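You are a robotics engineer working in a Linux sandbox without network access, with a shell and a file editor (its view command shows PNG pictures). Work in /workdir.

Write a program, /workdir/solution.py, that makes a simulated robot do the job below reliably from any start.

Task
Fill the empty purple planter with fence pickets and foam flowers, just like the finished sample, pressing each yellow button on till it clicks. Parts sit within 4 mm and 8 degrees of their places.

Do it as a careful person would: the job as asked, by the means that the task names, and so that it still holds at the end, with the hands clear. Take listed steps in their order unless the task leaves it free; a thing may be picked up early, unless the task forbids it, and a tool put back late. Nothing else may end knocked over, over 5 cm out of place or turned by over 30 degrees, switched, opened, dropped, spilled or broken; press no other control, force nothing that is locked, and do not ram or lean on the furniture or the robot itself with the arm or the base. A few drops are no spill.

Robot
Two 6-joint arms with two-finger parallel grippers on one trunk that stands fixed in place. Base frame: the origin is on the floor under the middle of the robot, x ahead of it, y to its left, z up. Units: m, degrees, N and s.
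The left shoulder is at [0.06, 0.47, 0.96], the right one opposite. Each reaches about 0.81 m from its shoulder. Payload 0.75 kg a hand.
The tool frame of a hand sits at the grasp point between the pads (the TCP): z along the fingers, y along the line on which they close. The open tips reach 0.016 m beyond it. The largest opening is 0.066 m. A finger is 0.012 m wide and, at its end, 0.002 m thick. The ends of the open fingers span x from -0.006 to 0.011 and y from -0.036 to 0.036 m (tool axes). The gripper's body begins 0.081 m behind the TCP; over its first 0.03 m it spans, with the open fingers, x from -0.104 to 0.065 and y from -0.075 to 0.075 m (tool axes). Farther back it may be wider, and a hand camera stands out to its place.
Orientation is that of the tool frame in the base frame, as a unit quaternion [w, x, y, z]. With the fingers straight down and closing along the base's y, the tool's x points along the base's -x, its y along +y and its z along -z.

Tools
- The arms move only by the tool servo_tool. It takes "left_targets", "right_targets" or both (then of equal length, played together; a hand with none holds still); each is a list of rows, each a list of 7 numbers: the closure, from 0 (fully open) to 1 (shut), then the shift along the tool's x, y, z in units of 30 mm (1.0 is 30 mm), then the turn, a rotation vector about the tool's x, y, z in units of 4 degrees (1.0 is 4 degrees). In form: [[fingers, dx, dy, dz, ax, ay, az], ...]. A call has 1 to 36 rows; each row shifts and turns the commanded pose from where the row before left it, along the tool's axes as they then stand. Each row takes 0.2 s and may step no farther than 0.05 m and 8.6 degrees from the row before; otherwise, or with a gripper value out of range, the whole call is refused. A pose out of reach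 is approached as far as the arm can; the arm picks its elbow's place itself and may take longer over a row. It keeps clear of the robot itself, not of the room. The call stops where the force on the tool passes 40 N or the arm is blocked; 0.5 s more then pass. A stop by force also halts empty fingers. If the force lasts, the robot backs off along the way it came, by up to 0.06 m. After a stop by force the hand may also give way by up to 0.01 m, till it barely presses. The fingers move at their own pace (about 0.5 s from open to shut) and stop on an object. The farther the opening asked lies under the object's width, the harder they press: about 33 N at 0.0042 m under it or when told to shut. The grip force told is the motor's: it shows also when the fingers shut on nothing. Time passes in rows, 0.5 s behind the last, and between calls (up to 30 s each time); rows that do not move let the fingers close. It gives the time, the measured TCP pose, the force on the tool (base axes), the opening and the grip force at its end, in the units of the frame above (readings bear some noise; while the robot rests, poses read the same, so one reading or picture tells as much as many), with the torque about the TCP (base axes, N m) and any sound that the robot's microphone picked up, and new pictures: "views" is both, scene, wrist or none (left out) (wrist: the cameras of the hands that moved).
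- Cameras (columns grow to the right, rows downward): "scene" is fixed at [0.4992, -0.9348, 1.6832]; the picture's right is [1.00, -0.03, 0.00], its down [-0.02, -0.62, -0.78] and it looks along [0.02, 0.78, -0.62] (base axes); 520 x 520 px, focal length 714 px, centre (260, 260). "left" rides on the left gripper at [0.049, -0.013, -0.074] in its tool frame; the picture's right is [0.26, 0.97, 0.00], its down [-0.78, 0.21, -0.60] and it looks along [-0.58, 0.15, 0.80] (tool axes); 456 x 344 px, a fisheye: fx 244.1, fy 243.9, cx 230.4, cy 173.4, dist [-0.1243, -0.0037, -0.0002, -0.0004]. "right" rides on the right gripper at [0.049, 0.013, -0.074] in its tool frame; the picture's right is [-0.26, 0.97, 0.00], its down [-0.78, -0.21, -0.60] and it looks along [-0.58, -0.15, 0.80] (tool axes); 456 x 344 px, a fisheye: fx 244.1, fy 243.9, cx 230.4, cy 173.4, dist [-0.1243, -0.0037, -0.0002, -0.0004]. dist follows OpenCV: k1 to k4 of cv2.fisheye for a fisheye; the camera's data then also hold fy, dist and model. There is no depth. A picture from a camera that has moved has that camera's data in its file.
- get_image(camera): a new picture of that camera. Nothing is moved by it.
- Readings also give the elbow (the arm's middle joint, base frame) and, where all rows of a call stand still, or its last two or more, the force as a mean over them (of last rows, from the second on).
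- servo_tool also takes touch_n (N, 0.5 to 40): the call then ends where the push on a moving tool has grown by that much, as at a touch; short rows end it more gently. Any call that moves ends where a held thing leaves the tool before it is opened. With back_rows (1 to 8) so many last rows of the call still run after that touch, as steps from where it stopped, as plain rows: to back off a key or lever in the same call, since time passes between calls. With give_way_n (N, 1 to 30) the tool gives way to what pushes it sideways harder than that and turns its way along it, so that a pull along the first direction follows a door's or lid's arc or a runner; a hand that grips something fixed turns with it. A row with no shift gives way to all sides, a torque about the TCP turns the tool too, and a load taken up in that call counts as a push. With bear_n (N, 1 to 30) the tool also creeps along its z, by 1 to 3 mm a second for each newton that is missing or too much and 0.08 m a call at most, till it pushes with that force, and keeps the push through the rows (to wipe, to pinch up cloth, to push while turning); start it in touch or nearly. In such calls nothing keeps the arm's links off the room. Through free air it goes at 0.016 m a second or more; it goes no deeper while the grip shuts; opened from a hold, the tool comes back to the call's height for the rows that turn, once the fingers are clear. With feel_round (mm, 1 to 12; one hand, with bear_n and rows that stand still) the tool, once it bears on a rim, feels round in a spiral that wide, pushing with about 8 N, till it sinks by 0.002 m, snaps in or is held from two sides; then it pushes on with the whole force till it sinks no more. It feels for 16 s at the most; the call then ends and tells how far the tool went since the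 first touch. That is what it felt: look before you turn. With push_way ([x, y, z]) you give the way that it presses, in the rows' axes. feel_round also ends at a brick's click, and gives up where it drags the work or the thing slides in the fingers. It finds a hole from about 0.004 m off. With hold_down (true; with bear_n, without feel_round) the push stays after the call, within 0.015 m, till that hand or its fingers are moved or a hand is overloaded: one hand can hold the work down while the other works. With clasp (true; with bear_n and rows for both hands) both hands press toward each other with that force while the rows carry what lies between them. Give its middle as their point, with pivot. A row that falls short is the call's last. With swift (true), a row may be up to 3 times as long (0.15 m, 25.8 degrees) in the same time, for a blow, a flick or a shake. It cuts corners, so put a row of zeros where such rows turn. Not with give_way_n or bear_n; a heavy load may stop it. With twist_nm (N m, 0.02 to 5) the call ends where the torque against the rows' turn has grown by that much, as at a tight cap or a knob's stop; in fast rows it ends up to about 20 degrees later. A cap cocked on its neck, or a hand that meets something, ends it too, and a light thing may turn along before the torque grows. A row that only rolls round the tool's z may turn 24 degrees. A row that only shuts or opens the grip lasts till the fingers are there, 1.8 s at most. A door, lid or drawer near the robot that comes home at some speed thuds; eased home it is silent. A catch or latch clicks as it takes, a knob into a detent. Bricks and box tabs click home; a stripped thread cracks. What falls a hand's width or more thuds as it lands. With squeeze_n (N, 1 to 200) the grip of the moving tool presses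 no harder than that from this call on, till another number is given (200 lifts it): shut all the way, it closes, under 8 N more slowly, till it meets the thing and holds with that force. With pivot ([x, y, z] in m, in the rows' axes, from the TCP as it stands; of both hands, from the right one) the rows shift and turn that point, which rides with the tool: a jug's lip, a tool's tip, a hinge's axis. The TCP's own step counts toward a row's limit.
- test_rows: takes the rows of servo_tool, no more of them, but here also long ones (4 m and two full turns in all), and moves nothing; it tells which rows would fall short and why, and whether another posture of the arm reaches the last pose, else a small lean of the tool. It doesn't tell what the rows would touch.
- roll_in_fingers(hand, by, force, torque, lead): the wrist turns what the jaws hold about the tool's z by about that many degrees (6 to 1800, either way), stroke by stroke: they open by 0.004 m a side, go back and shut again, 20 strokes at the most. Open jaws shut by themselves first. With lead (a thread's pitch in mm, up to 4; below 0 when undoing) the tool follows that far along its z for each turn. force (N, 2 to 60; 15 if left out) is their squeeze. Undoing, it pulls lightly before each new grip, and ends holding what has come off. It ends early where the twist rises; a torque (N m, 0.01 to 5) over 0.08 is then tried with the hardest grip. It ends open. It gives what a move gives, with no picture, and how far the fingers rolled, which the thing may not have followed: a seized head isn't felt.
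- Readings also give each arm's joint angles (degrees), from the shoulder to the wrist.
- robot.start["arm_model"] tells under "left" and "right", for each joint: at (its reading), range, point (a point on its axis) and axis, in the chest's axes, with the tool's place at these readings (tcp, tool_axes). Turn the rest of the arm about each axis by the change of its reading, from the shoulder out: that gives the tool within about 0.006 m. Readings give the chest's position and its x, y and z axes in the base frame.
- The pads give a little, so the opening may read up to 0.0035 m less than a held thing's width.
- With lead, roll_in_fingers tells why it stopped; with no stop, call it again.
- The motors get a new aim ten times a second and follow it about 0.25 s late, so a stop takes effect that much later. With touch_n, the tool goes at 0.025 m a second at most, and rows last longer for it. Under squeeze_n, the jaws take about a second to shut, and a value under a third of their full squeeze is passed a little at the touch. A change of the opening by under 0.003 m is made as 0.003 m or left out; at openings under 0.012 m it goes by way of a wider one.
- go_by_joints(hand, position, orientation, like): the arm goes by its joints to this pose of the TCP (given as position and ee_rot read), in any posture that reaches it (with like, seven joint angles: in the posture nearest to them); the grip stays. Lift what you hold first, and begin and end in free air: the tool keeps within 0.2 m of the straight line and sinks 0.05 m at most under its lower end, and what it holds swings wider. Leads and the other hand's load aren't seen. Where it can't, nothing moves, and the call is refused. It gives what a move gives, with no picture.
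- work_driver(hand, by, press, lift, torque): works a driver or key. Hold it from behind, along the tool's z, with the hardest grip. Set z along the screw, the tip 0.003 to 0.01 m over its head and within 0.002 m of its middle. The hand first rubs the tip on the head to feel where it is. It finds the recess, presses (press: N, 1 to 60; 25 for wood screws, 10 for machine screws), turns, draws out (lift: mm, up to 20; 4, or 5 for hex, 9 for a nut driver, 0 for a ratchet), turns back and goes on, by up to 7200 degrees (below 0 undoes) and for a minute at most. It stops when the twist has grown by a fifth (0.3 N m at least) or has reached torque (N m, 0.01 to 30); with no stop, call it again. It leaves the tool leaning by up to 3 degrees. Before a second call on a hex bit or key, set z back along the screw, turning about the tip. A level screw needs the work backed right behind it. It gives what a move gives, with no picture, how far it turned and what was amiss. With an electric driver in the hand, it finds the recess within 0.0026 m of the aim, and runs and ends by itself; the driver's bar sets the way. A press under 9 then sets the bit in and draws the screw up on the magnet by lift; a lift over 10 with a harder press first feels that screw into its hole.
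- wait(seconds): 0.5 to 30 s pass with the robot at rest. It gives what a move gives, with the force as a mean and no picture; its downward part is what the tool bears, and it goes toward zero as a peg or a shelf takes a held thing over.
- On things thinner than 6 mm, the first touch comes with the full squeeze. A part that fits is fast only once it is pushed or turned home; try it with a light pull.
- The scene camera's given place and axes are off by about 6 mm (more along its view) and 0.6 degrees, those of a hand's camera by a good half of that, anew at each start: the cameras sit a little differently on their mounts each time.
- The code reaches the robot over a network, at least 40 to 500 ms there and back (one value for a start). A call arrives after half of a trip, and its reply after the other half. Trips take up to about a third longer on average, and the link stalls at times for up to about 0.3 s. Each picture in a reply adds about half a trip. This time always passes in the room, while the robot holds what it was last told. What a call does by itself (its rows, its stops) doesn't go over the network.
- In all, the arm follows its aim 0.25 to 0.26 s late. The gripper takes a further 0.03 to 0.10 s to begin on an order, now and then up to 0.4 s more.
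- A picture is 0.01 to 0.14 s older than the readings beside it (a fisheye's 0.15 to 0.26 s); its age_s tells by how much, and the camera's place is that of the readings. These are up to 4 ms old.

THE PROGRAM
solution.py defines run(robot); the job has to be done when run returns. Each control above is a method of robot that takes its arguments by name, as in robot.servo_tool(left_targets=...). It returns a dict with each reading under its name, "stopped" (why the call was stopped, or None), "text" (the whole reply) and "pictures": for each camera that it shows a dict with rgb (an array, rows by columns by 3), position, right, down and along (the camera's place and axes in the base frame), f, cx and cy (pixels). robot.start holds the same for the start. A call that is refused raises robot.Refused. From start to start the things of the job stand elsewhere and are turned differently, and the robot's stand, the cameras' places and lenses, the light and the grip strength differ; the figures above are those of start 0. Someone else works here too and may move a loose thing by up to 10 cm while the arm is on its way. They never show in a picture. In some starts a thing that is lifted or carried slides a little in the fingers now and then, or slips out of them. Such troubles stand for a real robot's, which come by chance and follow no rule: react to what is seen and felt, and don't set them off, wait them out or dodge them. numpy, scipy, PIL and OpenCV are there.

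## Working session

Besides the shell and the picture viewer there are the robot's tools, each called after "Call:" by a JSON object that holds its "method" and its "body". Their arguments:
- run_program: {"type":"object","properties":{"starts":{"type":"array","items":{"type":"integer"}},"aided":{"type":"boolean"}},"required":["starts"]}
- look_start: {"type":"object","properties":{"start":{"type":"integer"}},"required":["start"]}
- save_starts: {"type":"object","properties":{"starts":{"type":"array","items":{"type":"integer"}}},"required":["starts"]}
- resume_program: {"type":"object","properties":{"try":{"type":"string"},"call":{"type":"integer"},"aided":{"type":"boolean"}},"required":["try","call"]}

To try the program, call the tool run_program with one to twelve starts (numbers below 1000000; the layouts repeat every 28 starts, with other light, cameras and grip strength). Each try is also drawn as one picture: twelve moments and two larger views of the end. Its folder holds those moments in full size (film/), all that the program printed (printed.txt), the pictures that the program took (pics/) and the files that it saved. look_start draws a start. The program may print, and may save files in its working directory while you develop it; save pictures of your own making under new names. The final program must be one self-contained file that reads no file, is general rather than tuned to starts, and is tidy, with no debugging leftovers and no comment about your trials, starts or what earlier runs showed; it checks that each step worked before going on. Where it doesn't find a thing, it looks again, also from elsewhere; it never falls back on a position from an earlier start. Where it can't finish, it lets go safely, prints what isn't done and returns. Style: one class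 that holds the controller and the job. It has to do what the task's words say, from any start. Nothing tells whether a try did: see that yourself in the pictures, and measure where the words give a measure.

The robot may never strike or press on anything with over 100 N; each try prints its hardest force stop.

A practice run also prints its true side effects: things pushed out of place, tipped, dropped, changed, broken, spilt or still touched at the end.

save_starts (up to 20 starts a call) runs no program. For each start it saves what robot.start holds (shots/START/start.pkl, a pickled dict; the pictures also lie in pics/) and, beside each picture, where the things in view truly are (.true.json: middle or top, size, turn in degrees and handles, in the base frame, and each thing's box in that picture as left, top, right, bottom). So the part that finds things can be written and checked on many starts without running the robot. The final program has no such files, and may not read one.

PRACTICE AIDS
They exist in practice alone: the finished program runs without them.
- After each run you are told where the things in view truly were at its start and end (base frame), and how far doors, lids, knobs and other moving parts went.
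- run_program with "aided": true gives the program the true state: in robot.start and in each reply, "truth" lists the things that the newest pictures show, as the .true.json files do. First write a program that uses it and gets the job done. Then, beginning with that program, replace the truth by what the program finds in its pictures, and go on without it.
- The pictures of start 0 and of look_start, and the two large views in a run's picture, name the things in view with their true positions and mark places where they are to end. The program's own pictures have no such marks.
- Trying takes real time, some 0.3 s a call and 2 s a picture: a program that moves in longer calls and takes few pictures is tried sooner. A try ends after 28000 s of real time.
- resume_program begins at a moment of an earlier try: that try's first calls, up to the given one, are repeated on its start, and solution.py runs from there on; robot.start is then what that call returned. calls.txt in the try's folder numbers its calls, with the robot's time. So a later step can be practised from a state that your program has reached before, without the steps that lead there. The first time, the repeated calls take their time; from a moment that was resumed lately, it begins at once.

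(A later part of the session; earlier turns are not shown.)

```bash
cd /workdir && cat src/30_see.py
```

```text
    # ------------------------------------------------------------ seeing

    def picture(self, camera, needed=None):
        """A new view from a camera at rest, calibrated on the racks that it shows."""
        reply = self.robot.get_image(camera=camera)
        self.log.append(dict(self.log[-1] if self.log else self.robot.start, **reply))  #DBG
        view = self.make_view(camera, reply["pictures"][camera])
        self.register(view, needed)
        self.log[-1].update(view_pose=view.pose, camera=camera, state=self.state.copy(), racks=[(r.kind, self.pose_of(r), 0) for r in self.racks.values()], parts=[(p.kind, self.pose_of(p), p.sunk) for p in self.parts if p.pose is not None], fits=[])  #DBG
        return view

    def register(self, view, needed=None):
        """Tracks the racks in a view; one that is needed or in plain sight is searched if it has gone."""
        self.place_camera(view)
        if "planter" in self.racks:
            self.balance(view)
        for name, rack in sorted(self.racks.items(), key=lambda item: (item[0] != "planter", item[1] is not needed)):
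            if name in view.tracked:
                continue
            self.last_fit = None  #DBG
            found = self.track(view, rack)
            if self.last_fit is not None:  #DBG
                self.say("  track", len(self.log) - 1, view.camera, name, found, self.last_fit.share, self.last_fit.count, getattr(self.last_fit, "chi", ""), getattr(self.last_fit, "surprise", np.zeros(6)) * np.r_[1, 1, 1, [1 / DEG] * 3])  #DBG
            middle = project(view, self.pose_of(rack)[:3, 3])
            if found is False and (rack is needed or in_picture(view, middle, 30)):
                found = self.refind(view, rack)
            view.tracked[name] = found

    def look_at(self, hand, point, turn=0.0, needed=None, height=235, back=25):
        """A view of a point from well above, with the hand turned that many degrees off the arm's line."""
        heading = np.arctan2(*(point - SHOULDERS[hand])[1::-1]) + turn * DEG
        rotation = tool_rotation(heading, 0)
        pose = frame(rotation, (*(point + back * rotation[:, 0])[:2], TABLE + height))
        self.travel(hand, self.ascent(hand, within_reach(hand, pose, point))[-1])
        return self.picture(hand, needed)

    def discover(self, name, views, searched):
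        """Adds a rack from the best fit in the searched views and tracks it in all views."""
        if name in self.racks:
            return
        rack = Record(name=name, kind="holder" if name == "holder" else "planter", place=self.PLACE[name])
        found = []
        for view in searched:
            self.place_camera(view)
            for fit in self.rack_candidates(view, rack):
                if fit.share > (0.85 if name == "planter" else 0.45 if name == "sample" else 0.55):
                    if name == "planter" or (self.blooms if name == "sample" else self.sprouts)(view, fit.pose):
                        found.append((fit, view))
        found.sort(key=lambda pair: (pair[1].camera not in HANDS, -(pair[0].share - 0.4) * np.sqrt(pair[0].count)))
        self.say("discover", name, *["%s %.2f/%d (%d,%d,%d,%d)" % (v.camera, f.share, f.count, *f.pose[:3, 3], yaw_of(f.pose) / DEG) for f, v in found[:5]])  #DBG
        for fit, view in found[:3]:
            if self.adopt(view, rack, fit):
                self.racks[name], view.tracked[name] = rack, True
                for other in views[::-1]:
                    self.register(other)
                return

    @staticmethod
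    def blooms(view, pose):
        """Whether a planter at that pose has flowers."""
        shape = RACKS["planter"]
        heads = [(x, shape.hole_y, length - shape.hole_depth - 7) for x in HOLE_X for length, _ in STEMS.values()]
        pixels = project(view, apply(pose, np.array(heads)[:, None] + ring(14, 0)))
        shares = [sample(colour_map(view, colour), pixels).mean(1).max() for _, colour in BLOSSOMS.values()]
        return np.median(shares) > 0.35

    @staticmethod
    def sprouts(view, pose):
        """Whether a holder at that pose has stems."""
        shafts = apply(pose, np.array([[(x, RACKS["holder"].hole_y, z) for z in range(10, 40, 5)] for x in HOLE_X]))
        green = cv2.dilate(colour_map(view, "green"), np.ones((7, 7)))
        return np.median(sample(green, project(view, shafts)).mean(1)) > 0.5

    def evidence(self, views, kind, pose, sunk=0):
        """How much of the outline of a part at about that pose these views bear out."""
        total = 0.0
        for view in views:
            found = best_shift(view, kind, pose, grid(3, 3, 0, step=1.5), view.fingers, sunk)
            total += (found.score - 0.25) * found.weight
        return total

    def add_part(self, kind, spot, sample=False):
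        part = Record(kind=kind, carrier=spot.carrier, x=spot.x, pose=spot.pose, sunk=spot.sunk, sample=sample,
                      failures=[], searches=0, tips=0, last_seen=None)
        self.parts.append(part)
        return part

    def read_sticks(self, views, rack):
        """The kinds and spots of the pickets and stems that stand in a rack, from left to right."""
        found, sticks = {}, []
        for kinds, row, leans in ((2 * list(PICKETS), SLOT_X, (0, -4, 4)), (list(STEMS), HOLE_X, (0,))):
            for kind, x, lean in product(set(kinds), row, leans):
                spot = self.station(rack, x)
                spot.pose = turned(spot.pose, np.array([lean * DEG, 0, 0]), spot.pose[:3, 3] + spot.sunk / 2 * UP)
                score = self.evidence(views, kind, self.spot_pose(spot), spot.sunk)
                if score > found.get((kind, x), (-np.inf,))[0]:
                    found[kind, x] = score, spot
            order = max(permutations(kinds), key=lambda order: sum(found[key][0] for key in zip(order, row)))
            sticks += [(kind, found[kind, x][1]) for kind, x in zip(order, row)]
        self.say("sticks", rack.name, *["%s%d:%d" % (k[0] + k.split()[1][0], x, v[0]) for (k, x), v in found.items()])  #DBG
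        return sticks

    def read_sample(self, views):
        """Sets the goals after the sample."""
        sample = self.racks["sample"]
        flowers = {}
        for x, stem, blossom in product(HOLE_X, STEMS, BLOSSOMS):
            pose = self.spot_pose(self.station(sample, x)) @ flat_pose(0, 0, PARTS[stem][0] - PIN, 0)
            flowers[x, stem, blossom] = pose, self.evidence(views, blossom, pose)
        stems, blossoms = max(product(permutations(STEMS), permutations(BLOSSOMS)),
                              key=lambda pair: sum(flowers[key][1] for key in zip(HOLE_X, *pair)))
        self.goals = [self.goal(kind, spot.x) for kind, spot in self.read_sticks(views, sample) if kind in PICKETS]
        for x, stem, blossom in zip(HOLE_X, stems, blossoms):
            yaw = max(np.arange(-30, 30, 5) * DEG,
                      key=lambda yaw: self.evidence(views, blossom, flowers[x, stem, blossom][0] @ frame(about(2, yaw))))
            self.say("flower", x, stem, blossom, flowers[x, stem, blossom][1], yaw / DEG, sorted(int(v[1]) for k, v in flowers.items() if k[0] == x)[-2])  #DBG
            self.goals.append(self.goal(stem, x))
            self.goals.append(self.goal(blossom, x, stem, yaw, self.goals[-1]))
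            self.goals.append(self.goal("button", x, stem, 0, self.goals[-1]))
        for goal in self.goals:
            self.add_part(goal.kind, Record(**{**vars(goal), "carrier": sample}), sample=True)

    def find_on_table(self, views, kind, count, least=0.3):
        """Spots at which parts of a kind lie that are not yet accounted for, the likeliest first."""
        for view in views:
            self.place_camera(view)
        screens = [self.screens(view, racks=True) for view in views]
        spots = []
        for x, y, yaw, score in sightings(views, screens, kind, least):
            self.say("table", kind, x, y, score)  #DBG
            outside = 0 if self.area is None else -cv2.pointPolygonTest(self.area, (x, y), True)
            way = min(np.linalg.norm(shoulder[:2] - (x, y)) for shoulder in SHOULDERS.values())
            if score < least + np.clip(outside - 20, 0, 55) / 110 or way > 725:  # the clutter beyond may look alike
                continue
            if any(ghost == kind and np.linalg.norm(place - (x, y)) < 14 for ghost, place in self.ghosts):
                continue
            yaws = np.arange(0, 60, 10) * DEG if kind in BLOSSOMS else (yaw, yaw + np.pi) if kind in STICKS else (0,)
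            pose = max((lying_pose(kind, x, y, yaw) for yaw in yaws), key=lambda pose: self.evidence(views, kind, pose))
            spots.append(Record(carrier=None, x=None, pose=pose, sunk=0))
            if len(spots) == count:
                break
        return spots

    def find_propped(self, views, kind, centre):
        """Spots near a point at which a part may lie on or lean against something."""
        screens = [self.screens(view, racks=True) for view in views]
        half, spots = PARTS[kind][0] / 2, []
        known = [apply(self.pose_of(part), half * UP) for part in self.parts if part.kind == kind and part.pose is not None]
        for middle in islice(sightings_in_space(views, screens, kind, centre), 3):
            rolls = np.arange(0, 180, 30) if kind in PICKETS else np.arange(0, 60, 15) if kind in BLOSSOMS else [0]
            poses = [middle @ frame(about(0, flip) @ about(2, roll * DEG)) @ frame(origin=-half * UP)
                     for flip in ((0, np.pi) if kind in STICKS else (0,)) for roll in rolls]
            pose = max(poses, key=lambda pose: self.evidence(views, kind, pose))
            prior = spread(5, 7, lever=pose[:3, 3] - middle[:3, 3])
            for view in 2 * views:
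                fit = fit_edges(view, kind, pose, prior, self.screens(view), reaches=(4, 3, 2))
                if fit.share > 0.4:
                    pose, prior = fit.pose, np.linalg.inv(np.linalg.inv(prior) + 0.1 * fit.information)
            self.say("propped", kind, middle[:3, 3], apply(pose, half * UP), pose[:3, 2])  #DBG
            if all(np.linalg.norm(apply(pose, half * UP) - other) > 12 for other in known):
                spots.append(Record(carrier=None, x=None, pose=pose, sunk=0))
        return spots

    def tour(self, views, shift=0):
        """Adds views of the whole work area from both hands and from the fixed camera."""
        stops = {"right": ((-160, 0), (60, 20), (-40, -35)), "left": ((80, 0), (130, 40), (330, 0), (450, -30))}
        for hand in ("right", "left"):
            for y, turn in stops[hand]:
                views.append(self.look_at(hand, np.array([400.0 + shift, y + shift, TABLE + 30]), turn + shift))
                self.calibrate_mount(views[-1])
                self.discover("planter", views, views[-1:])
        self.travel("left", PARKING["left"])
        views.append(self.picture("scene"))
        return views

    def find_rack(self, hand, rack):
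        """Looks for a rack that has gone out of sight, from ever farther places."""
        middle = self.pose_of(rack)[:3, 3]
        for shift, turn in (((0, 0), 0), ((0, 0), 45), ((-60, 70), 0), ((-60, -70), 0), ((70, 0), -30)):
            if self.look_at(hand, middle + (*shift, 0), turn, rack, 265).tracked[rack.name]:
                return
        self.travel(hand, PARKING[hand])
        if not self.picture("scene", rack).tracked[rack.name]:
            raise Setback("the %s can't be seen" % rack.name)

    def search(self, part):
        """Looks for a lost part from all sides of where it was last seen, or else everywhere."""
        if part.searches % 2 == 0 and part.last_seen is not None:
            point, hand = part.last_seen * (1, 1, 0) + TABLE * UP, HANDS[int(part.last_seen[1] < 0)]
            self.grip(hand, FULL_OPENING)
            views = [self.look_at(hand, point, turn + 9 * part.searches, height=200, back=back)
                     for turn, back in ((-85, 85), (-35, 100), (0, 0), (30, 100), (80, 85))]
            propped = self.find_propped(views, part.kind, point)
        else:
            views, propped = self.tour([], (0, 35, -35)[part.searches % 3]), []
        self.ghosts = self.ghosts if part.searches < 2 else []
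        part.searches += 1
        spots = self.find_on_table(views, part.kind, 3)
        spots += [goal for goal in self.goals if goal.kind == part.kind and goal.part is None
                  and (goal.below.part if goal.below else self.is_free(goal))]
        spots += [spot for spot in self.relay_spots(part.kind) if spot.carrier is not None and self.is_free(spot)]
        found = []
        for spot, trust in [(spot, 1) for spot in spots] + [(spot, 0.75) for spot in propped]:
            trial = Record(**{**vars(spot), "kind": part.kind})
            score = sum(self.locate(view, trial) or 0 for view in views)
            ends = apply(self.pose_of(trial), np.outer((0, PARTS[part.kind][0]), UP))
            way = 0 if part.last_seen is None else np.linalg.norm((ends.mean(0) - part.last_seen)[:2])
            way += 3 * max(-cv2.pointPolygonTest(self.area, ends.mean(0)[:2].tolist(), True), 0)
            self.say("search", part.kind, ends.mean(0), score, way)  #DBG
            if score > 9 and not any(np.linalg.norm(ends - other.ends, axis=1).max() < 7 for other in found):
                found.append(Record(merit=trust * score * np.exp(-way / 250), spot=spot, pose=self.pose_of(trial), ends=ends))
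        for best in sorted(found, key=lambda candidate: -candidate.merit)[:2]:
            self.book(part, best.spot, best.pose)
            self.say("FOUND", part.kind, best.ends.mean(0), np.arccos(best.pose[2, 2]) / DEG, best.spot.x, best.merit)  #DBG
            if part.kind == "button" and best.spot.carrier is not None:  # it has only fallen onto the pin
                best.spot.part = None
            elif part.kind == "button" and not self.read_attitude(part):
                self.ghosts.append((part.kind, best.ends.mean(0)[:2]))
                part.pose = None
                continue
            part.searches = 0
            return

    def read_attitude(self, part):
        """Finds from close by whether a button stands, or lies on its side or back. False if there is none."""
        point = apply(part.pose, 6 * UP)
        point[2] = max([TABLE] + [self.pose_of(rack)[2, 3] for rack in self.racks.values()
                                  if gaps_to_rack(point[None] - 12 * UP, rack.kind, self.pose_of(rack)) < 0])
        poses, grasps, matches = button_poses(point), grasps_of("button"), []
        part.pose = poses[0]
        costs = self.grasp_costs("button", part, grasps)
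        hand = HANDS[np.argmin(costs.min((1, 2)))]
        costs = costs[HANDS.index(hand)]
        self.grip(hand, grasps[0].opening)
        while len(matches) < 3 and np.isfinite(costs.min()):
            option, turn = np.unravel_index(np.argmin(costs), costs.shape)
            self.travel(hand, shifted(poses[0] @ spins_of("button")[turn] @ grasps[option].pose, 30 * UP))
            view = self.picture(hand)
            matches.append([button_match(view, pose, self.screens(view, part)) for pose in poses])
            costs[:, np.arange(turn - 3, turn + 4) % costs.shape[1]] = np.inf
        if not matches:
            return False
        scores = np.mean([[match.score for match in row] for row in matches], 0)
        best = np.argmax(scores)
        part.pose = shifted(poses[best], (matches[-1][best].pose - poses[best])[:3, 3] * (1, 1, 0))
        self.say("NOTE attitude", best, scores[[0, 1, best]])  #DBG
        others = [other for other in self.parts if other.kind == "button" and other is not part and other.pose is not None]
        return scores[best] > 0.55 and all(np.linalg.norm((self.pose_of(other) - part.pose)[:3, 3]) > 13 for other in others)

    def survey(self):
        """Finds the racks, what stands in them and what lies on the table."""
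        for hand in HANDS:
            self.calibrate_mount(self.make_view(hand, self.robot.start["pictures"][hand]))
        for shift in (0, 35, -35):
            views = self.tour([], shift)
            for name in self.PLACE if "planter" in self.racks else ():
                self.discover(name, views, views)
            for name in ("sample", "holder") if len(self.racks) == 3 else ():
                middle = self.pose_of(self.racks[name])[:3, 3]
                views += [self.look_at(HANDS[int(middle[1] < 0)], middle, turn, self.racks[name]) for turn in (25, -15)]
                if name == "holder" and not any(self.sprouts(view, self.pose_of(self.racks[name])) for view in views[-2:]):
                    del self.racks[name]
            if len(self.racks) == 3:
                break
        else:
            raise Setback("the planter, the sample or the holder can't be found")
        for view in views:
            self.place_camera(view)
        self.read_sample(views)
        for kind, spot in self.read_sticks(views, self.racks["holder"]):
            self.add_part(kind, spot)
        for kind, count in [(blossom, 1) for blossom in BLOSSOMS] + [("button", 3)]:
            spots = self.find_on_table(views, kind, count)
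            for spot in spots + [Record(carrier=None, x=None, pose=None, sunk=0)] * (count - len(spots)):
                self.add_part(kind, spot)
        places = [self.pose_of(part)[:2, 3] for part in self.parts if part.pose is not None]
        self.area = cv2.convexHull(np.float32(places))
```

```bash
cd /workdir && sed -n 1,290p src/50_skills.py
```

```text
    # ------------------------------------------------------------ finding a part closely

    def part_prior(self, view, part):
        """The covariance of a part's pose as seen in a view, and poses to start a search from."""
        pose = self.pose_of(part)
        origin, axes = pose[:3, 3], pose[:3, :3]
        if part.carrier in HANDS:  # it may have slid or swung between the pads
            tool = self.tool(part.carrier)
            pad = apply(tool, self.arms[part.carrier].grasp.pad)
            prior = spread((1.5, 0.35, 1.5), 0.1 if part.kind == "button" else (1.2, 4, 2), tool[:3, :3], origin - pad)
            if part.kind in STICKS:  # mostly along itself
                along = np.c_[np.cross(tool[:3, 1], axes[:, 2]), tool[:3, 1], axes[:, 2]]
                prior = spread((0.6 if self.arms[part.carrier].sighted else 1.2, 0.6, 1.8), (2.5, 4, 2.5), along, origin - pad)
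            shifts = grid(6, 1, 6, step=1) @ tool[:3, :3].T
            if part.kind == "button" and self.arms[part.carrier].sighted:  # its weight or a push slides it
                along = np.c_[unit(np.cross(tool[:3, 1], UP)), tool[:3, 1], UP]
                prior, shifts = spread((0.15, 0.35, 1.5), 0.1, along), grid(0, 1, 7, step=1) @ along.T
            elif part.kind == "button":  # it is too small to tell its distance by its size
                ray = unit(origin - view.pose[:3, 3])
                shifts = shifts[abs(shifts @ ray) < 0.5]
                prior[:3, :3] = np.linalg.inv(np.linalg.inv(prior[:3, :3]) + 15 * np.outer(ray, ray))
            swings = np.r_[-60:-20:4, -20:20:2, 20:61:4] if part.kind in STICKS else np.zeros(1)
            starts = turned(pose, swings[:, None] * DEG * tool[:3, 1], pad)
            if part.kind in STICKS and not self.arms[part.carrier].sighted:  # nor need it be quite square to them
                side = np.cross(axes[:, 2], tool[:3, 1])
                starts = [*starts, *(turned(start, lean * DEG * side, pad) for start in starts[16:25] for lean in (-2, 2))]
            return prior, starts, shifts
        if part.carrier is None and is_propped(part.kind, pose):
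            middle = apply(pose, PARTS[part.kind][0] / 2 * UP)
            return spread((5, 5, 2), 3, lever=origin - middle), [pose], grid(9, 9, 0, step=1.5)
        if part.carrier is None:
            yaws = np.arange(-30, 30, 10) if part.kind in BLOSSOMS else np.arange(-12, 13, 4) if part.kind in STICKS else [0]
            middle = apply(pose, PARTS[part.kind][0] / 2 * UP)
            return (spread((8, 8, 1.2), (0.7, 0.7, 12), lever=origin - middle),
                    turned(pose, np.array(yaws)[:, None] * DEG * UP, middle), grid(21, 21, 0, step=1.5))
        rack = self.rack_of(part)
        jacobian = self.sensitivity(view, rack)[1]
        lever = np.block([[np.eye(3), np.cross(np.eye(3), origin - self.pose_of(rack)[:3, 3]).T], [0 * axes, np.eye(3)]])
        doubt = lever @ jacobian @ self.cov @ jacobian.T @ lever.T
        if not part.sunk:  # on a stem
            return spread((1.5, 1.5, 1.2), (3, 3, 10)) + doubt, [pose], grid(6, 6, 0, step=1)
        mouth = apply(pose, 0.7 * part.sunk * UP)
        leans = grid(12, 0, 0, step=1.5) if part.kind in PICKETS else grid(6, 6, 0, step=2)
        starts = turned(pose, leans * DEG @ axes.T, mouth)
        return spread((0.5, 0.5, 0.5), (2.5, 2.5, 2), lever=origin - mouth) + doubt, starts, grid(2, 2, 0, step=1)

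    def locate(self, view, part):
        """Refines a part's pose from a view. Returns how well it is seen: 0 if not, None if the view can't tell."""
        self.place_camera(view)
        prior, starts, shifts = self.part_prior(view, part)
        expected, screens = self.pose_of(part), self.screens(view, part)
        fits = [fit_edges(view, part.kind, expected, prior, screens, part.sunk, (4, 3, 2, 2))]
        if part.carrier in HANDS:  # most likely it hasn't moved in the fingers
            tightness = 150 if self.arms[part.carrier].sighted else 7
            fits.insert(0, fit_edges(view, part.kind, expected, prior / tightness, screens, part.sunk, (3, 2, 2)))
        found = max((best_shift(view, part.kind, start, shifts, screens, part.sunk) for start in starts),
                    key=lambda found: found.score - 0.002 * np.linalg.norm(found.pose[:3, 3] - expected[:3, 3]))
        fits.append(fit_edges(view, part.kind, found.pose, prior, screens, part.sunk, (4, 3, 2, 2), expected))
        most = max(fit.count for fit in fits)
        squareness = view.tool[:3, 1] * (part.carrier in HANDS) / (5 * DEG)  # the pads keep a part square to them
        merits = [fit.share * fit.count / (most + 1) + 0.3 * fit.foot - (fit.pose[:3, 2] @ squareness) ** 2 for fit in fits]
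        least = 0.35 if part.carrier in HANDS else 0.42 if part.kind == "button" else 0.5 if is_upright(expected) else 0.58
        fit = next((fit for fit, merit in zip(fits, merits) if merit > max(merits) - 0.1 and fit.share >= least), None)
        if fit and part.carrier in HANDS and part.kind in STICKS and not part.sunk:
            slip = np.linalg.norm(fit.pose[:3, 3] - expected[:3, 3]) > (1 if self.arms[part.carrier].sighted else 5)
            fit = None if slip and fit.foot < 0.5 and fit.share < 0.75 else fit  # too little to go by
        self.log[-1].setdefault("fits", []).append(fit or fits[0])  #DBG
        self.say("  locate", len(self.log) - 1, part.kind, "held" if part.carrier in HANDS else "", *["%s%.2f/%d/%.1f" % ("*" * (f is fit), f.share, f.count, f.foot) for f in fits], twist_between(self.pose_of(part), (fit or fits[0]).pose) * np.r_[1, 1, 1, [1 / DEG] * 3])  #DBG
        if fit is None or fit.count < 8:
            return None if fits[0].count < 8 else 0
        self.set_pose(part, fit.pose, part.carrier)
        if part.carrier in HANDS:
            self.arms[part.carrier].sighted |= fit.foot > 0.5 or part.kind not in STICKS
        return fit.count * (fit.share - 0.3)

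    def lose(self, part):
        """Gives up the belief in where a part is, and in what rides on it. Returns the setback."""
        self.say("LOST", part.kind)  #DBG
        for rider in [other for other in self.parts if other.carrier is part]:
            self.lose(rider)
        part.last_seen = self.pose_of(part)[:3, 3]
        if part.carrier in HANDS:
            self.arms[part.carrier].held = None
        for goal in self.goals:
            if goal.part is part:
                goal.part = None
        part.carrier, part.x, part.pose, part.sunk = None, None, None, 0
        return Setback("the %s is not where it should be" % part.kind)

    def check_hold(self, hand, view=None):
        """Makes sure that a hand still holds its part, and finds how it holds it. Returns how well it is seen."""
        arm = self.arms[hand]
        if arm.held is None:
            return None
        if arm.held.kind in BLOSSOMS:
            arm.held.sunk = int(np.clip(BLOSSOM_WIDTH - arm.opening, 0, 12))
        seen = self.locate(view or self.picture(hand), arm.held)
        if arm.opening < 1.5 and (not seen or arm.grasp.width > 5):
            raise self.lose(arm.held)
        return seen

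    def is_there(self, hand, part):
        """Whether a part is where it is believed to be, as seen from up to three sides."""
        return any(self.locate(self.look_at(hand, self.pose_of(part)[:3, 3], turn, self.rack_of(part)), part)
                   for turn in (0, 45, -45))

    def rack_of(self, thing):
        while thing is not None and thing not in HANDS and getattr(thing, "kind", None) not in RACKS:
            thing = thing.carrier
        return thing

    def observe(self, hand, spot, held=True):
        """A picture that shows the rack under a spot, the held part and how they lie to each other."""
        rack, play = self.rack_of(spot), self.PLAY[hand]
        self.cov[play, play] += np.diag(0.5 * self.PLAY_SPREAD ** 2)
        if rack is not None:
            self.loosen(rack, 0.15, 0.08)
        view = self.picture(hand, rack)
        if held:
            self.check_hold(hand, view)
        if rack is not None and view.tracked[rack.name] is False:
            self.say("NOTE rack not tracked")  #DBG
        return view

    def sight_rack(self, hand, spot, pose):
        """Goes to the tool pose that a function gives and makes sure of the rack under a spot."""
        rack = self.rack_of(spot)
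        for _ in range(3):
            aim = pose()
            self.travel(hand, aim)
            view = self.observe(hand, spot)
            if rack is not None and not view.tracked[rack.name]:
                self.find_rack(hand, rack)
            if np.linalg.norm(twist_between(aim, pose())[:2]) < 25:
                return view
        raise Setback("the %s keeps moving" % rack.name)

    def lookout(self, hand, goal, point):
        """A pose at the safe height over a tool pose, drawn back till the camera sees a point."""
        pose = self.ascent(hand, goal)[-1]
        x, _, z = apply(invert(pose), point) - self.arms[hand].mount[:3, 3]
        level = np.linalg.norm(pose[:2, 0])
        back = np.clip((x + 0.12 * z) / max(level - 0.12 * abs(pose[2, 0]), 0.4), 0, 120)
        return shifted(pose, back * unit(pose[:3, 0] * (1, 1, 0)))

    # ------------------------------------------------------------ picking up

    def pick(self, move):
        part, hand, arm = move.part, move.hand, self.arms[move.hand]
        part.pose = part.pose @ move.spin
        planned = self.pose_of(part)
        touch = apply(move.grasp.pose, move.grasp.pad)

        def aim():
            return within_reach(hand, self.pose_of(part) @ move.grasp.pose, apply(self.pose_of(part), touch))

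        def sight(view):
            found = self.locate(view, part)
            moved = twist_between(planned, self.pose_of(part))
            if np.linalg.norm(moved[:2]) > 14 or abs(moved[5]) > 12 * DEG:
                raise Setback("the %s has moved" % part.kind, False)
            return found

        self.grip(hand, move.grasp.opening)
        seen = sight(self.sight_rack(hand, part, lambda: self.lookout(hand, aim(), apply(self.pose_of(part), touch))))
        rise = bulk_of(part.kind, self.pose_of(part))[:, 2].max() + 20 - self.lowest_point(hand, aim())[2]
        if seen != 0 or part.sunk:
            self.travel(hand, shifted(aim(), rise * UP))
            closer = sight(self.observe(hand, part))
            seen = seen if closer is None else closer
        if not seen and not part.sunk:  # in a rack the fingers will tell
            self.ghosts.append((part.kind, apply(planned, PARTS[part.kind][0] / 2 * UP)[:2]))
            raise self.lose(part)
        self.require(self.glide(hand, shifted(aim(), rise * UP)))
        self.settle(hand, move.grasp.pad, apply(self.pose_of(part), touch) + rise * UP, 1.2, 3)
        self.require(self.glide(hand, shifted(aim(), 3 * UP), step=8, still=1))
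        sight(self.observe(hand, part))
        miss = self.settle(hand, move.grasp.pad, apply(self.pose_of(part), touch), 0.9, 8, slack=1)
        self.say("  at grasp", miss)  #DBG
        if miss > 4:
            raise Setback("the fingers don't get to the %s" % part.kind)
        self.grip(hand, 0, squeeze_n=6 if part.kind in BLOSSOMS else 200)
        self.say("  opening", arm.opening)  #DBG
        self.take(hand, part, move.grasp)

    def take(self, hand, part, grasp):
        """Books a part as held, centred between the pads, and lifts it clear."""
        arm, pose = self.arms[hand], self.pose_of(part)
        hole = self.station(part.carrier, part.x) if part.sunk else None
        touch = apply(grasp.pose, grasp.pad)
        between = apply(invert(self.tool(hand)) @ pose, touch) * (1, 0, 1)
        arm.held, arm.grasp, arm.sighted = part, grasp, False
        part.carrier, part.x, part.sunk = hand, None, 0
        part.pose = frame(grasp.pose[:3, :3].T, between - grasp.pose[:3, :3].T @ touch)
        if hole:
            self.draw_out(hand, hole)
        else:
            self.glide(hand, shifted(self.tool(hand), 26 * UP), step=8, still=1)
            self.check_hold(hand)

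    def draw_out(self, hand, hole):
        """Lifts the held stick out of a hole. If the rack comes along, it is set down again and the stick loosened."""
        part, rack = self.arms[hand].held, hole.carrier
        for attempt in range(4):
            pose = self.pose_of(part)
            upright = np.cross(pose[:3, 2], UP)
            ease = np.linalg.norm(upright) if attempt else min(np.linalg.norm(upright) - 4 * DEG, 4 * DEG)
            if getattr(self, "jams", 0) and part.kind in PICKETS and abs(hole.x) > 60 and not attempt:  #DBG
                self.jams, ease, upright = self.jams - 1, 14 * DEG - np.linalg.norm(upright), -upright  #DBG
            if ease > DEG:  # a stick jams if it leans as far as it can
                self.say("NOTE eased", ease / DEG)  #DBG
                self.glide(hand, turned(self.tool(hand), ease * unit(upright), apply(pose, hole.sunk / 2 * UP)), step=4)
            start = self.tool(hand)
            self.glide(hand, shifted(start, (hole.sunk + 4) * unit(self.pose_of(part)[:3, 2] + UP)), step=4)
            self.glide(hand, shifted(self.tool(hand), 26 * UP), step=8, still=1)
            view = self.picture(hand)
            found = view.tracked[rack.name]
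            if found or not (found is False and attempt == 0 or self.hangs_on(view, part, hole)):
                break
            self.say("NOTE hangs on")  #DBG
            self.glide(hand, shifted(start, (hole.sunk + 4) * UP), step=3)
            foot = part.pose[:3, 3]
            self.probe(hand, foot, apply(start, foot) + hole.sunk * UP, hole.sunk - 2, 10, leeway=2)
            self.loosen(rack, 6, 3)
        else:
            self.let_go(hand, hole)
            raise Setback("the %s jams in the %s" % (part.kind, rack.name))
        self.check_hold(hand, view)

    def hangs_on(self, view, part, hole):
        """Whether a view shows the rack still hanging, by that hole, on a lifted stick."""
        pose, screens = self.pose_of(part), self.screens(view)
        raised = shifted(self.pose_of(hole.carrier), pose[:3, 3] - self.spot_pose(hole)[:3, 3])
        mouth = apply(pose, hole.sunk * UP)
        for sag in np.arange(4) * 5 * DEG:
            start = turned(raised, sag * unit(np.cross(UP, raised[:3, 3] - mouth)), mouth)
            prior = spread(2.5, 4, lever=start[:3, 3] - mouth)
            fit = fit_edges(view, hole.carrier.kind, start, prior, screens, reaches=(7, 5, 3, 2))
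            drop = mouth[2] - apply(fit.pose @ hole.pose, hole.sunk * UP)[2]
            self.say("  hangs", fit.share, fit.count, drop)  #DBG
            if fit.count >= 40 and fit.share > 0.5 and drop < 15:
                return True
        return False

    def holding_pose(self, hand, spot, spin):
        """The tool pose that brings the held part to a spot, if need be with a slight lean."""
        pose = self.spot_pose(spot) @ spin
        return within_reach(hand, pose @ invert(self.arms[hand].held.pose), pose[:3, 3])

    def best_spins(self, hand, spots):
        """For each spot the cost and the turn of the held part that suits the arm best."""
        arm = self.arms[hand]
        option = Record(**{**vars(arm.grasp), "pose": invert(arm.held.pose)})
        for spot in spots:
            costs = self.grasp_costs(arm.held.kind, spot, [option], least_gap=-2.8, spare_reach=-4)[HANDS.index(hand), 0]
            self.say("  spin", np.argmin(costs), costs.min())  #DBG
            yield costs.min(), spins_of(arm.held.kind)[np.argmin(costs)]

    def probe(self, hand, point, mouth, depth, firm, leeway=0.3, gentle=5):
        """Steps a point of the tool down through a mouth till it is at that depth, stalls or clicks.

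        Just above the mouth it goes on only within the leeway of its way and pushes gently; below it firmly.
        Returns how deep the point has come."""
        arm, arc, clicks = self.arms[hand], self.arc(hand, point), self.clicks
        give = np.sum((mouth - SHOULDERS[hand])[:2] ** 2) / SHOULDER_STIFFNESS  # mm per newton
        force, patience, middle = 0.0, 10, arm.middle
        for _ in range(45):
            here = apply(self.tool(hand), point)
            height, stalled = here[2] - mouth[2], force * give > 1.5
            if height < -depth or self.clicks > clicks:
                break
            if max(force, arm.force[2] - 4) > firm if height < -1.2 else force * max(give, 0.8) > gentle + max(height, 0):
                break
            off = np.linalg.norm(self.metric(hand, point, 0) @ (here - mouth))
            if patience and not stalled and 0.9 < height < 4.5 and off > leeway:
                patience, step = patience - 1, 0
                reply = self.inch(hand, point, mouth + max(height, 2.5) * arc, 0.2)
            else:
                step = max(2, 3.5 * give) if stalled and height < -1.2 else 2 if height > -5 else 3
                beside = (arc - UP) * (max(height, 0) - step if stalled else max(height - step, -0.5))
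                reply = self.inch(hand, point, mouth + (height - step) * UP + beside, 0.45)
            gained = here[2] - apply(self.tool(hand), point)[2]
            if step:
                force = max(step - gained, 0) / give + force * (gained < min(step / 2, 1.2))
            middle = arm.middle if force < 1 and height > 0 else middle
            self.say("   probe", apply(self.tool(hand), point) - mouth, "off %.2f step %.1f force %.1f" % (np.linalg.norm(self.metric(hand, point, 0) @ (apply(self.tool(hand), point) - mouth)), step, force), arm.force)  #DBG
            if reply["stopped"]:
                break
        arm.middle = middle
```

```bash
cd /workdir && sed -n 290,560p src/50_skills.py; cat src/99_run.py
```

```text
        arm.middle = middle
        return mouth[2] - apply(self.tool(hand), point)[2]

    def holds_still(self, hand, view, sunk):
        """Whether the held stick, with its foot in a hole, has neither slid nor swung between the pads."""
        arm, part = self.arms[hand], self.arms[hand].held
        before, part.sunk = part.pose, sunk
        self.check_hold(hand, view)
        change, part.sunk = invert(before) @ part.pose, 0
        pad = apply(invert(before), arm.grasp.pad)
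        self.say("   still", (apply(change, pad) - pad)[2], np.arccos(min(change[2, 2], 1)) / DEG)  #DBG
        if (apply(change, pad) - pad)[2] > 3 or change[2, 2] < np.cos(12 * DEG):
            return False
        part.pose = before
        return True

    def seat(self, hand, spot, spin):
        """Sets the held stick into a hole or slot, feeling for it where sight isn't enough."""
        arm = self.arms[hand]
        part, camera = arm.held, arm.mount[:3, 3]
        farther = 0.0  # how much farther from the camera the foot is than it seems; a touch tells

        def mouth():
            return apply(self.spot_pose(spot), spot.sunk * UP)

        def foot():
            return part.pose[:3, 3] + farther * unit(part.pose[:3, 3] - camera)

        def over(height):
            return shifted(self.holding_pose(hand, spot, spin), (spot.sunk + height) * UP)

        self.travel(hand, over(24))
        self.observe(hand, spot)
        for attempt in range(24):
            if attempt % 7 == 6:  # a fresh look, against another background
                self.travel(hand, self.lookout(hand, over(24), mouth()))
                arm.sighted, farther = False, farther / 2
                self.observe(hand, spot)
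            self.approach(hand, over(20))
            self.observe(hand, spot)
            ahead = unit(self.tool(hand)[:3, 0] * (1, 1, 0))
            offset = np.sqrt(max(attempt - 2, 0)) * (0.4 * np.cos(2.4 * attempt) * ahead + 0.22 * np.sin(2.4 * attempt) * np.cross(UP, ahead))
            miss = self.settle(hand, foot(), mouth() + offset + 6 * self.arc(hand, foot()), 0.9, 4)
            self.observe(hand, spot, held=False)
            self.say("  attempt", attempt, miss, farther, offset)  #DBG
            if miss > 4:
                continue
            firm = min(11 + attempt / 4, 15)  # a harder push slides it between the pads
            entered = self.probe(hand, foot(), mouth() + offset, 7, firm) > 7 and arm.force[2] < firm + 1
            view = self.observe(hand, spot, held=False)
            entered = entered and self.holds_still(hand, view, 7)
            off = apply(self.tool(hand), foot()) - mouth()
            self.say("   contact", entered, off, off @ ahead, off @ np.cross(UP, ahead))  #DBG
            if entered and np.linalg.norm(off[:2]) < 7:
                if self.probe(hand, foot(), mouth() + 0.5 * off * (1, 1, 0), spot.sunk - 5, 19) > 10:
                    return
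            elif not entered:  # a stall lower than expected may also be a jam in the hole
                sight = self.tool(hand)[:3, :3] @ unit(foot() - camera)
                farther = np.clip(farther - np.clip(0.8 * off[2], -1.5 if attempt < 2 else -0.7, 2.5) / sight[2], -5, 5)
            rise = mouth()[2] + 6 - self.pose_of(part)[2, 3]
            self.glide(hand, shifted(self.tool(hand), rise * UP), step=4, learn=False)
        raise Setback("the %s doesn't go in" % part.kind)

    def let_go(self, hand, spot):
        """Opens the hand, books its part as being at a spot, and rises clear of it."""
        arm, part = self.arms[hand], self.arms[hand].held
        spins = self.spot_pose(spot) @ spins_of(part.kind)
        nearest = spins[np.argmax(np.einsum("nij,ij->n", spins[:, :3, :3], self.pose_of(part)[:3, :3]))]
        self.relax(hand)
        arm.held = None
        self.grip(hand, arm.grasp.opening)
        self.book(part, spot, nearest)
        self.rise_from(hand, part)

    def book(self, part, spot, pose):
        """Notes that a part is at a spot; on a flower it rides with the stem."""
        part.x, part.sunk = spot.x, spot.sunk
        self.set_pose(part, pose, self.stem_under(spot) or spot.carrier)
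        if hasattr(spot, "below"):
            spot.part = part

    @staticmethod
    def stem_under(spot):
        below = getattr(spot, "below", None)
        return below and (below.below or below).part

    def rise_from(self, hand, part):
        tool = self.tool(hand)
        rise = bulk_of(part.kind, self.pose_of(part))[:, 2].max() + 22 - self.lowest_point(hand, tool)[2]
        self.glide(hand, shifted(tool, rise * UP), step=7, still=1)

    def locate_pin(self, view, stem, blossom):
        """Refines how a stem leans from the pin in its blossom's eye."""
        if not self.locate(view, blossom):
            return False
        crown = self.pose_of(blossom)
        eye = frame(self.pose_of(stem)[:3, :3], apply(crown, PARTS[blossom.kind][0] * UP))
        fit = fit_edges(view, "pin", eye, spread((0.8, 0.8, 0.2), 0.5), self.screens(view, stem, blossom), reaches=(3, 2, 2))
        self.log[-1].setdefault("fits", []).append(fit)  #DBG
        self.say("  pin", fit.share, fit.count, fit.pose[:3, 3] - eye[:3, 3], eye[:3, 3] - apply(self.pose_of(stem), (PARTS[stem.kind][0] - 7) * UP))  #DBG
        pin, pose = (fit.pose if fit.share > 0.4 else eye)[:3, 3], self.pose_of(stem)
        mouth = apply(pose, 0.5 * stem.sunk * UP)
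        self.set_pose(stem, turned(pose, np.cross(pose[:3, 2], unit(pin - mouth)), mouth), stem.carrier)
        self.set_pose(blossom, crown, stem)
        return fit.count > 0

    def thread(self, hand, goal, spin):
        """Lowers the held blossom onto its stem's pin, or presses the held button on till it clicks."""
        part, stem, clicks = self.arms[hand].held, self.stem_under(goal), self.clicks

        def tip():
            return apply(self.pose_of(stem), PARTS[stem.kind][0] * UP)

        def over(height):
            tool = self.holding_pose(hand, goal, spin)
            return shifted(tool, tip() + height * UP - apply(tool, part.pose[:3, 3]))

        for attempt, offset in enumerate([(0, 0), (0, 0), (1.4, 0), (-1.4, 0), (0, 1.2), (0, -1.2), (2.4, 0), (-2.4, 0)]):
            for pose in self.pin_lookouts(hand, over, tip()):
                self.travel(hand, pose)
                view = self.observe(hand, goal)
                if self.locate_pin(view, stem, goal.below.part) if part.kind == "button" else self.locate(view, stem):
                    break
            else:
                if not self.is_there(hand, goal.below.part):
                    raise self.lose(goal.below.part)
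            if part.kind == "button" and not hasattr(goal, "dropped"):  #DBG HOOK
                goal.dropped = True  #DBG HOOK
                self.glide(hand, shifted(self.tool(hand), np.r_[np.random.uniform(-14, 14, 2), 0]))  #DBG HOOK
                self.say("NOTE DROP")  #DBG HOOK
                self.grip(hand, 26)  #DBG HOOK
                raise self.lose(part)  #DBG HOOK
            self.travel(hand, over(11))
            self.observe(hand, goal)
            base, shift = part.pose[:3, 3], self.tool(hand)[:3, :2] * [[1], [1], [0]] @ offset
            miss = self.settle(hand, base, tip() + shift + 6 * self.arc(hand, base), 0.9, 4)
            self.observe(hand, goal)
            self.say("  attempt", attempt, miss)  #DBG
            if miss > 4:
                continue
            depth = self.probe(hand, base, tip() + shift, 4, 10, leeway=0.4, gentle=2.5 + attempt / 3)
            self.say("   contact", self.pose_of(part)[:3, 3] - tip())  #DBG
            if depth > 2.5:  # on the pin: the rest of the way sets the stem upright
                upright = self.spot_pose(goal)[:3, 3] * (1, 1, 0) + tip() * UP
                if part.kind in BLOSSOMS and self.probe(hand, base, upright, PIN - 3, 10) > 7:
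                    return
                if part.kind == "button":
                    if self.clicks == clicks:
                        self.probe(hand, base, upright, 10.5 + attempt / 2, 14 + 2.5 * attempt)
                    if self.clicks > clicks:
                        self.relax(hand)
                        self.observe(hand, goal)
                        seat = self.spot_pose(goal)[:3, 3] * (1, 1, 0) + self.pose_of(part)[:3, 3] * UP
                        miss = self.settle(hand, part.pose[:3, 3], seat, 1.0, 4, slack=0.5)
                        self.say("  upright", miss)  #DBG
                        return
            if part.kind == "button" and depth < -1.3:  # an early touch: it is farther from the camera than it seems
                sight = unit(base - self.arms[hand].mount[:3, 3])
                part.pose = shifted(part.pose, 0.7 * min(-depth, 2.5) * sight)
            self.glide(hand, shifted(self.tool(hand), (depth + 14) * UP), step=4, still=1, learn=False)
            if (self.check_hold(hand) or 0) < 3.5 and part.kind == "button":  # it has turned between the pads
                break
        raise Setback("the %s doesn't go on" % part.kind)

    def pin_lookouts(self, hand, over, tip):
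        """Tool poses from which the camera sees a pin past the held part."""
        part, camera = self.arms[hand].held, self.arms[hand].mount[:3, 3]
        if part.kind == "button":
            yield over(22)
        start = self.ascent(hand, over(30))[-1]
        level = unit(start[:3, 0] * (1, 1, 0))
        for height, back in product((0, 20, 45), (0, -15, -30, 30, 50, 70)):
            pose = shifted(start, back * level + height * UP)
            view = Record(pose=pose @ self.arms[hand].mount)
            outline, = silhouettes(view, [apply(pose @ part.pose, np.vstack(pieces_of(part.kind)))])
            x, _, z = apply(invert(pose), tip - 20 * UP) - camera
            if (x < 0.03 * z and np.isfinite(posture_cost(joints_for(hand, pose)))
                    and not covered(view, outline, tip - np.outer((0, PIN), UP), 0.035).any()):
                yield pose

    def place(self, hand, spot):
        """Puts the held part at a spot and checks that it stays there."""
        part = self.arms[hand].held

        def spin():
            (cost, turn), = self.best_spins(hand, [spot])
            if not np.isfinite(cost):
                raise Setback("the hand has no room", False)
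            return turn

        self.sight_rack(hand, spot, lambda: self.lookout(hand, self.holding_pose(hand, spot, spin()),
                                                         apply(self.spot_pose(spot), spot.sunk * UP)))
        (self.lay_down if spot.carrier is None else self.seat if spot.sunk else self.thread)(hand, spot, spin())
        self.let_go(hand, spot)
        if not self.locate(self.observe(hand, spot), part) and not (part.kind == "button" and spot.carrier):
            if not self.is_there(hand, part):
                raise self.lose(part)

    def lay_down(self, hand, spot, spin):
        self.travel(hand, shifted(self.holding_pose(hand, spot, spin), 12 * UP))
        self.observe(hand, spot)
        self.glide(hand, shifted(self.holding_pose(hand, spot, spin), 1.5 * UP), step=4, still=1)

    def stow(self, hand):
        """Puts a part that can't go to its goal wherever there is room for it."""
        kind = self.arms[hand].held.kind
        spots = [spot for spot in self.relay_spots(kind) if self.is_free(spot) and kind != "button"]
        costs = [cost + 12 * (spot.carrier is None) for spot, (cost, _) in zip(spots, self.best_spins(hand, spots))]
        for index in np.argsort(costs)[:3]:
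            try:
                return self.place(hand, spots[index])
            except Setback:
                if self.arms[hand].held is None:
                    return
        self.set_free(hand)

    def set_free(self, hand):
        """Lowers whatever a hand holds onto a free patch of the table and lets go of it there."""
        arm, options = self.arms[hand], []
        middle = apply(arm.held.pose, PARTS[arm.held.kind][0] / 2 * UP)
        balls = np.vstack([bulk_of(part.kind, self.pose_of(part)) for part in self.parts
                           if part.pose is not None and part is not arm.held])
        for patch, turn, tilt in product(self.free_patches(45) or self.free_patches(10), (0, -45, 45), (-34, -20, 0, 20, 35, 48)):
            point = np.r_[patch, TABLE + 2]
            pose = frame(tool_rotation(np.arctan2(*(point - SHOULDERS[hand])[1::-1]) + turn * DEG, tilt * DEG))
            pose = shifted(pose, point - self.lowest_point(hand, pose))
            points = apply(pose, hand_points(arm.grasp.opening))
            gap = min(np.min(gaps_to_hand(apply(invert(pose), balls[:, :3]), arm.grasp.opening) - balls[:, 3]), points[:, 0].min() - 170,
                      *(gaps_to_rack(points, rack.kind, self.pose_of(rack)).min() for rack in self.racks.values()))
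            slant = 0 if arm.held.kind in STICKS else np.arccos(np.clip((pose @ arm.held.pose)[2, 2], -1, 1)) / DEG
            options.append((posture_cost(joints_for(hand, pose)) + crowding(gap - 8) + apply(pose, middle)[2] / 4 + slant / 3, pose))
        pose = min(options, key=lambda option: option[0])[1]
        self.say("NOTE set free", pose[:3, 3], np.arccos(-pose[2, 2]) / DEG, np.arccos((pose @ arm.held.pose)[2, 2]) / DEG)  #DBG
        self.travel(hand, shifted(pose, 10 * UP))
        self.picture(hand)
        self.glide(hand, pose, step=4, still=1)
        self.grip(hand, arm.grasp.opening)
        self.lose(arm.held)

    def tip_up(self, part):
        """Turns a fallen button toward upright: the hand takes it leaning one way and sets it down leaning the other."""
        lying, slant = part.pose, np.arccos(np.clip(part.pose[2, 2], -1, 1)) / DEG
        tilts = [slant + lean for lean in (-34, -25, -12, 0, 15)] + [lean - slant for lean in (46, 36, 25)]
        grasps = [grasp(0, tilt, (PAD_X, 14), 5, 17, abs(tilt - 7) / 3) for tilt in tilts]
        costs = self.grasp_costs(part.kind, part, grasps)
        if costs.min() > 80:  # it is hemmed in: any grasp will do to bring it into the open
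            part.pose, grasps = frame(origin=apply(lying, 6 * UP) - 7.5 * UP), grasps_of(part.kind)
            costs = self.grasp_costs(part.kind, part, grasps)
        side, option, turn = np.unravel_index(np.argmin(costs), costs.shape)
        chosen = Record(**vars(grasps[option]))
        chosen.pose, part.pose = invert(lying) @ part.pose @ spins_of(part.kind)[turn] @ chosen.pose, lying
        part.tips += 1
        self.say("NOTE tip up", slant, HANDS[side], option, len(grasps), costs.min())  #DBG
        if np.isfinite(costs.min()):
            try:
                self.pick(Record(part=part, hand=HANDS[side], grasp=chosen, spin=np.eye(4)))
                self.set_free(HANDS[side])
            except Setback as setback:
                self.say("SETBACK", setback.args[0])  #DBG


    # ------------------------------------------------------------ the job

    def carry_out(self, move):
        """Makes one move, and notes a setback against its goal and its grasp."""
        try:
            self.pick(move)
            self.place(move.hand, move.spot)
        except Setback as setback:
            self.say("SETBACK", setback.args[0])  #DBG
            move.goal.tries += 1
            if setback.args[1:] != (False,):
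                move.part.failures.append(move.choice)

    def review(self):
        """Looks the planter over; whether all that was put into it is still there."""
        planter = self.racks["planter"]
        middle = self.pose_of(planter)[:3, 3]
        hand = HANDS[int(middle[1] < 0)]
        views = [self.look_at(hand, middle, turn, planter) for turn in (30, -30)]
        for goal in self.goals:
            if goal.part and (goal.kind in PICKETS or goal.kind in BLOSSOMS):
                if not any([self.locate(view, goal.part) for view in views]) and not self.is_there(hand, goal.part):
                    if goal.kind in PICKETS:
                        self.lose(goal.part)
                        return False
                    print("The %s can't be seen in its place." % goal.kind)
                self.say("REVIEW", goal.kind, goal.x, apply(invert(self.spot_pose(goal)) @ self.pose_of(goal.part), PARTS[goal.kind][0] / 2 * UP) - PARTS[goal.kind][0] / 2 * UP)  #DBG
        return True

    def work(self):
        self.survey()
        setbacks = 0
        for _ in range(70):
            try:
                for hand in HANDS:
                    if self.arms[hand].held:
                        self.stow(hand)
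                for part in self.spare_parts():
                    while part.pose is None and part.searches < 4:
                        self.search(part)
                fallen = [part for part in self.spare_parts() if part.kind == "button" and part.pose is not None
                          and not is_upright(part.pose) and part.tips < 8]
                if fallen:
                    self.tip_up(fallen[0])
                    continue
                moves = self.plan()
                self.say("PLAN", *["%s%s%+d:%s%d/%d%s=%.0f" % (m.part.kind[0], m.part.kind.split()[-1][:2], m.goal.x, m.hand[0].upper(), np.arccos(-m.grasp.pose[2, 2]) / DEG + .5, m.grasp.width, "" if m.spot is m.goal else ">" + (m.spot.carrier.name[0] + "%+d" % m.spot.x if m.spot.carrier else "T"), m.cost) for m in moves])  #DBG
                if moves:
                    self.carry_out(moves[0])
                elif self.review():
                    return
            except Exception as trouble:
                traceback.print_exc()  #DBG
                print("Setback: %s." % trouble)
                setbacks += 1
                if setbacks == 8:
                    return

    def finish(self):
        """Lets go of whatever is still held, takes the hands clear and tells what isn't done."""
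        for hand in sorted(HANDS, key=lambda hand: self.arms[hand].parked):
            steps = [lambda: self.set_free(hand)] * bool(self.arms[hand].held) + [lambda: self.travel(hand, PARKING[hand])]
            for step in steps:
                try:
                    step()
                except (Setback, self.robot.Refused) as trouble:
                    print("The %s hand may not be clear: %s." % (hand, trouble.args[0]))
        if not self.goals:
            print("Not done: nothing was put into the planter.")
        for goal in self.goals:
            if goal.part is None:
                print("Not done: the %s at %+d mm along the planter." % (goal.kind, goal.x))


def run(robot):
    job = PlanterJob(robot)
    try:
        job.work()
    except Exception as trouble:
        traceback.print_exc()  #DBG
        print("The job was broken off: %s." % trouble)
    job.finish()
    job.say("cpu", time.process_time())  #DBG
    pickle.dump(job.log, open("log.pkl", "wb"))  #DBG
    pickle.dump(dict(robot.start), open("start.pkl", "wb"))  #DBG
```

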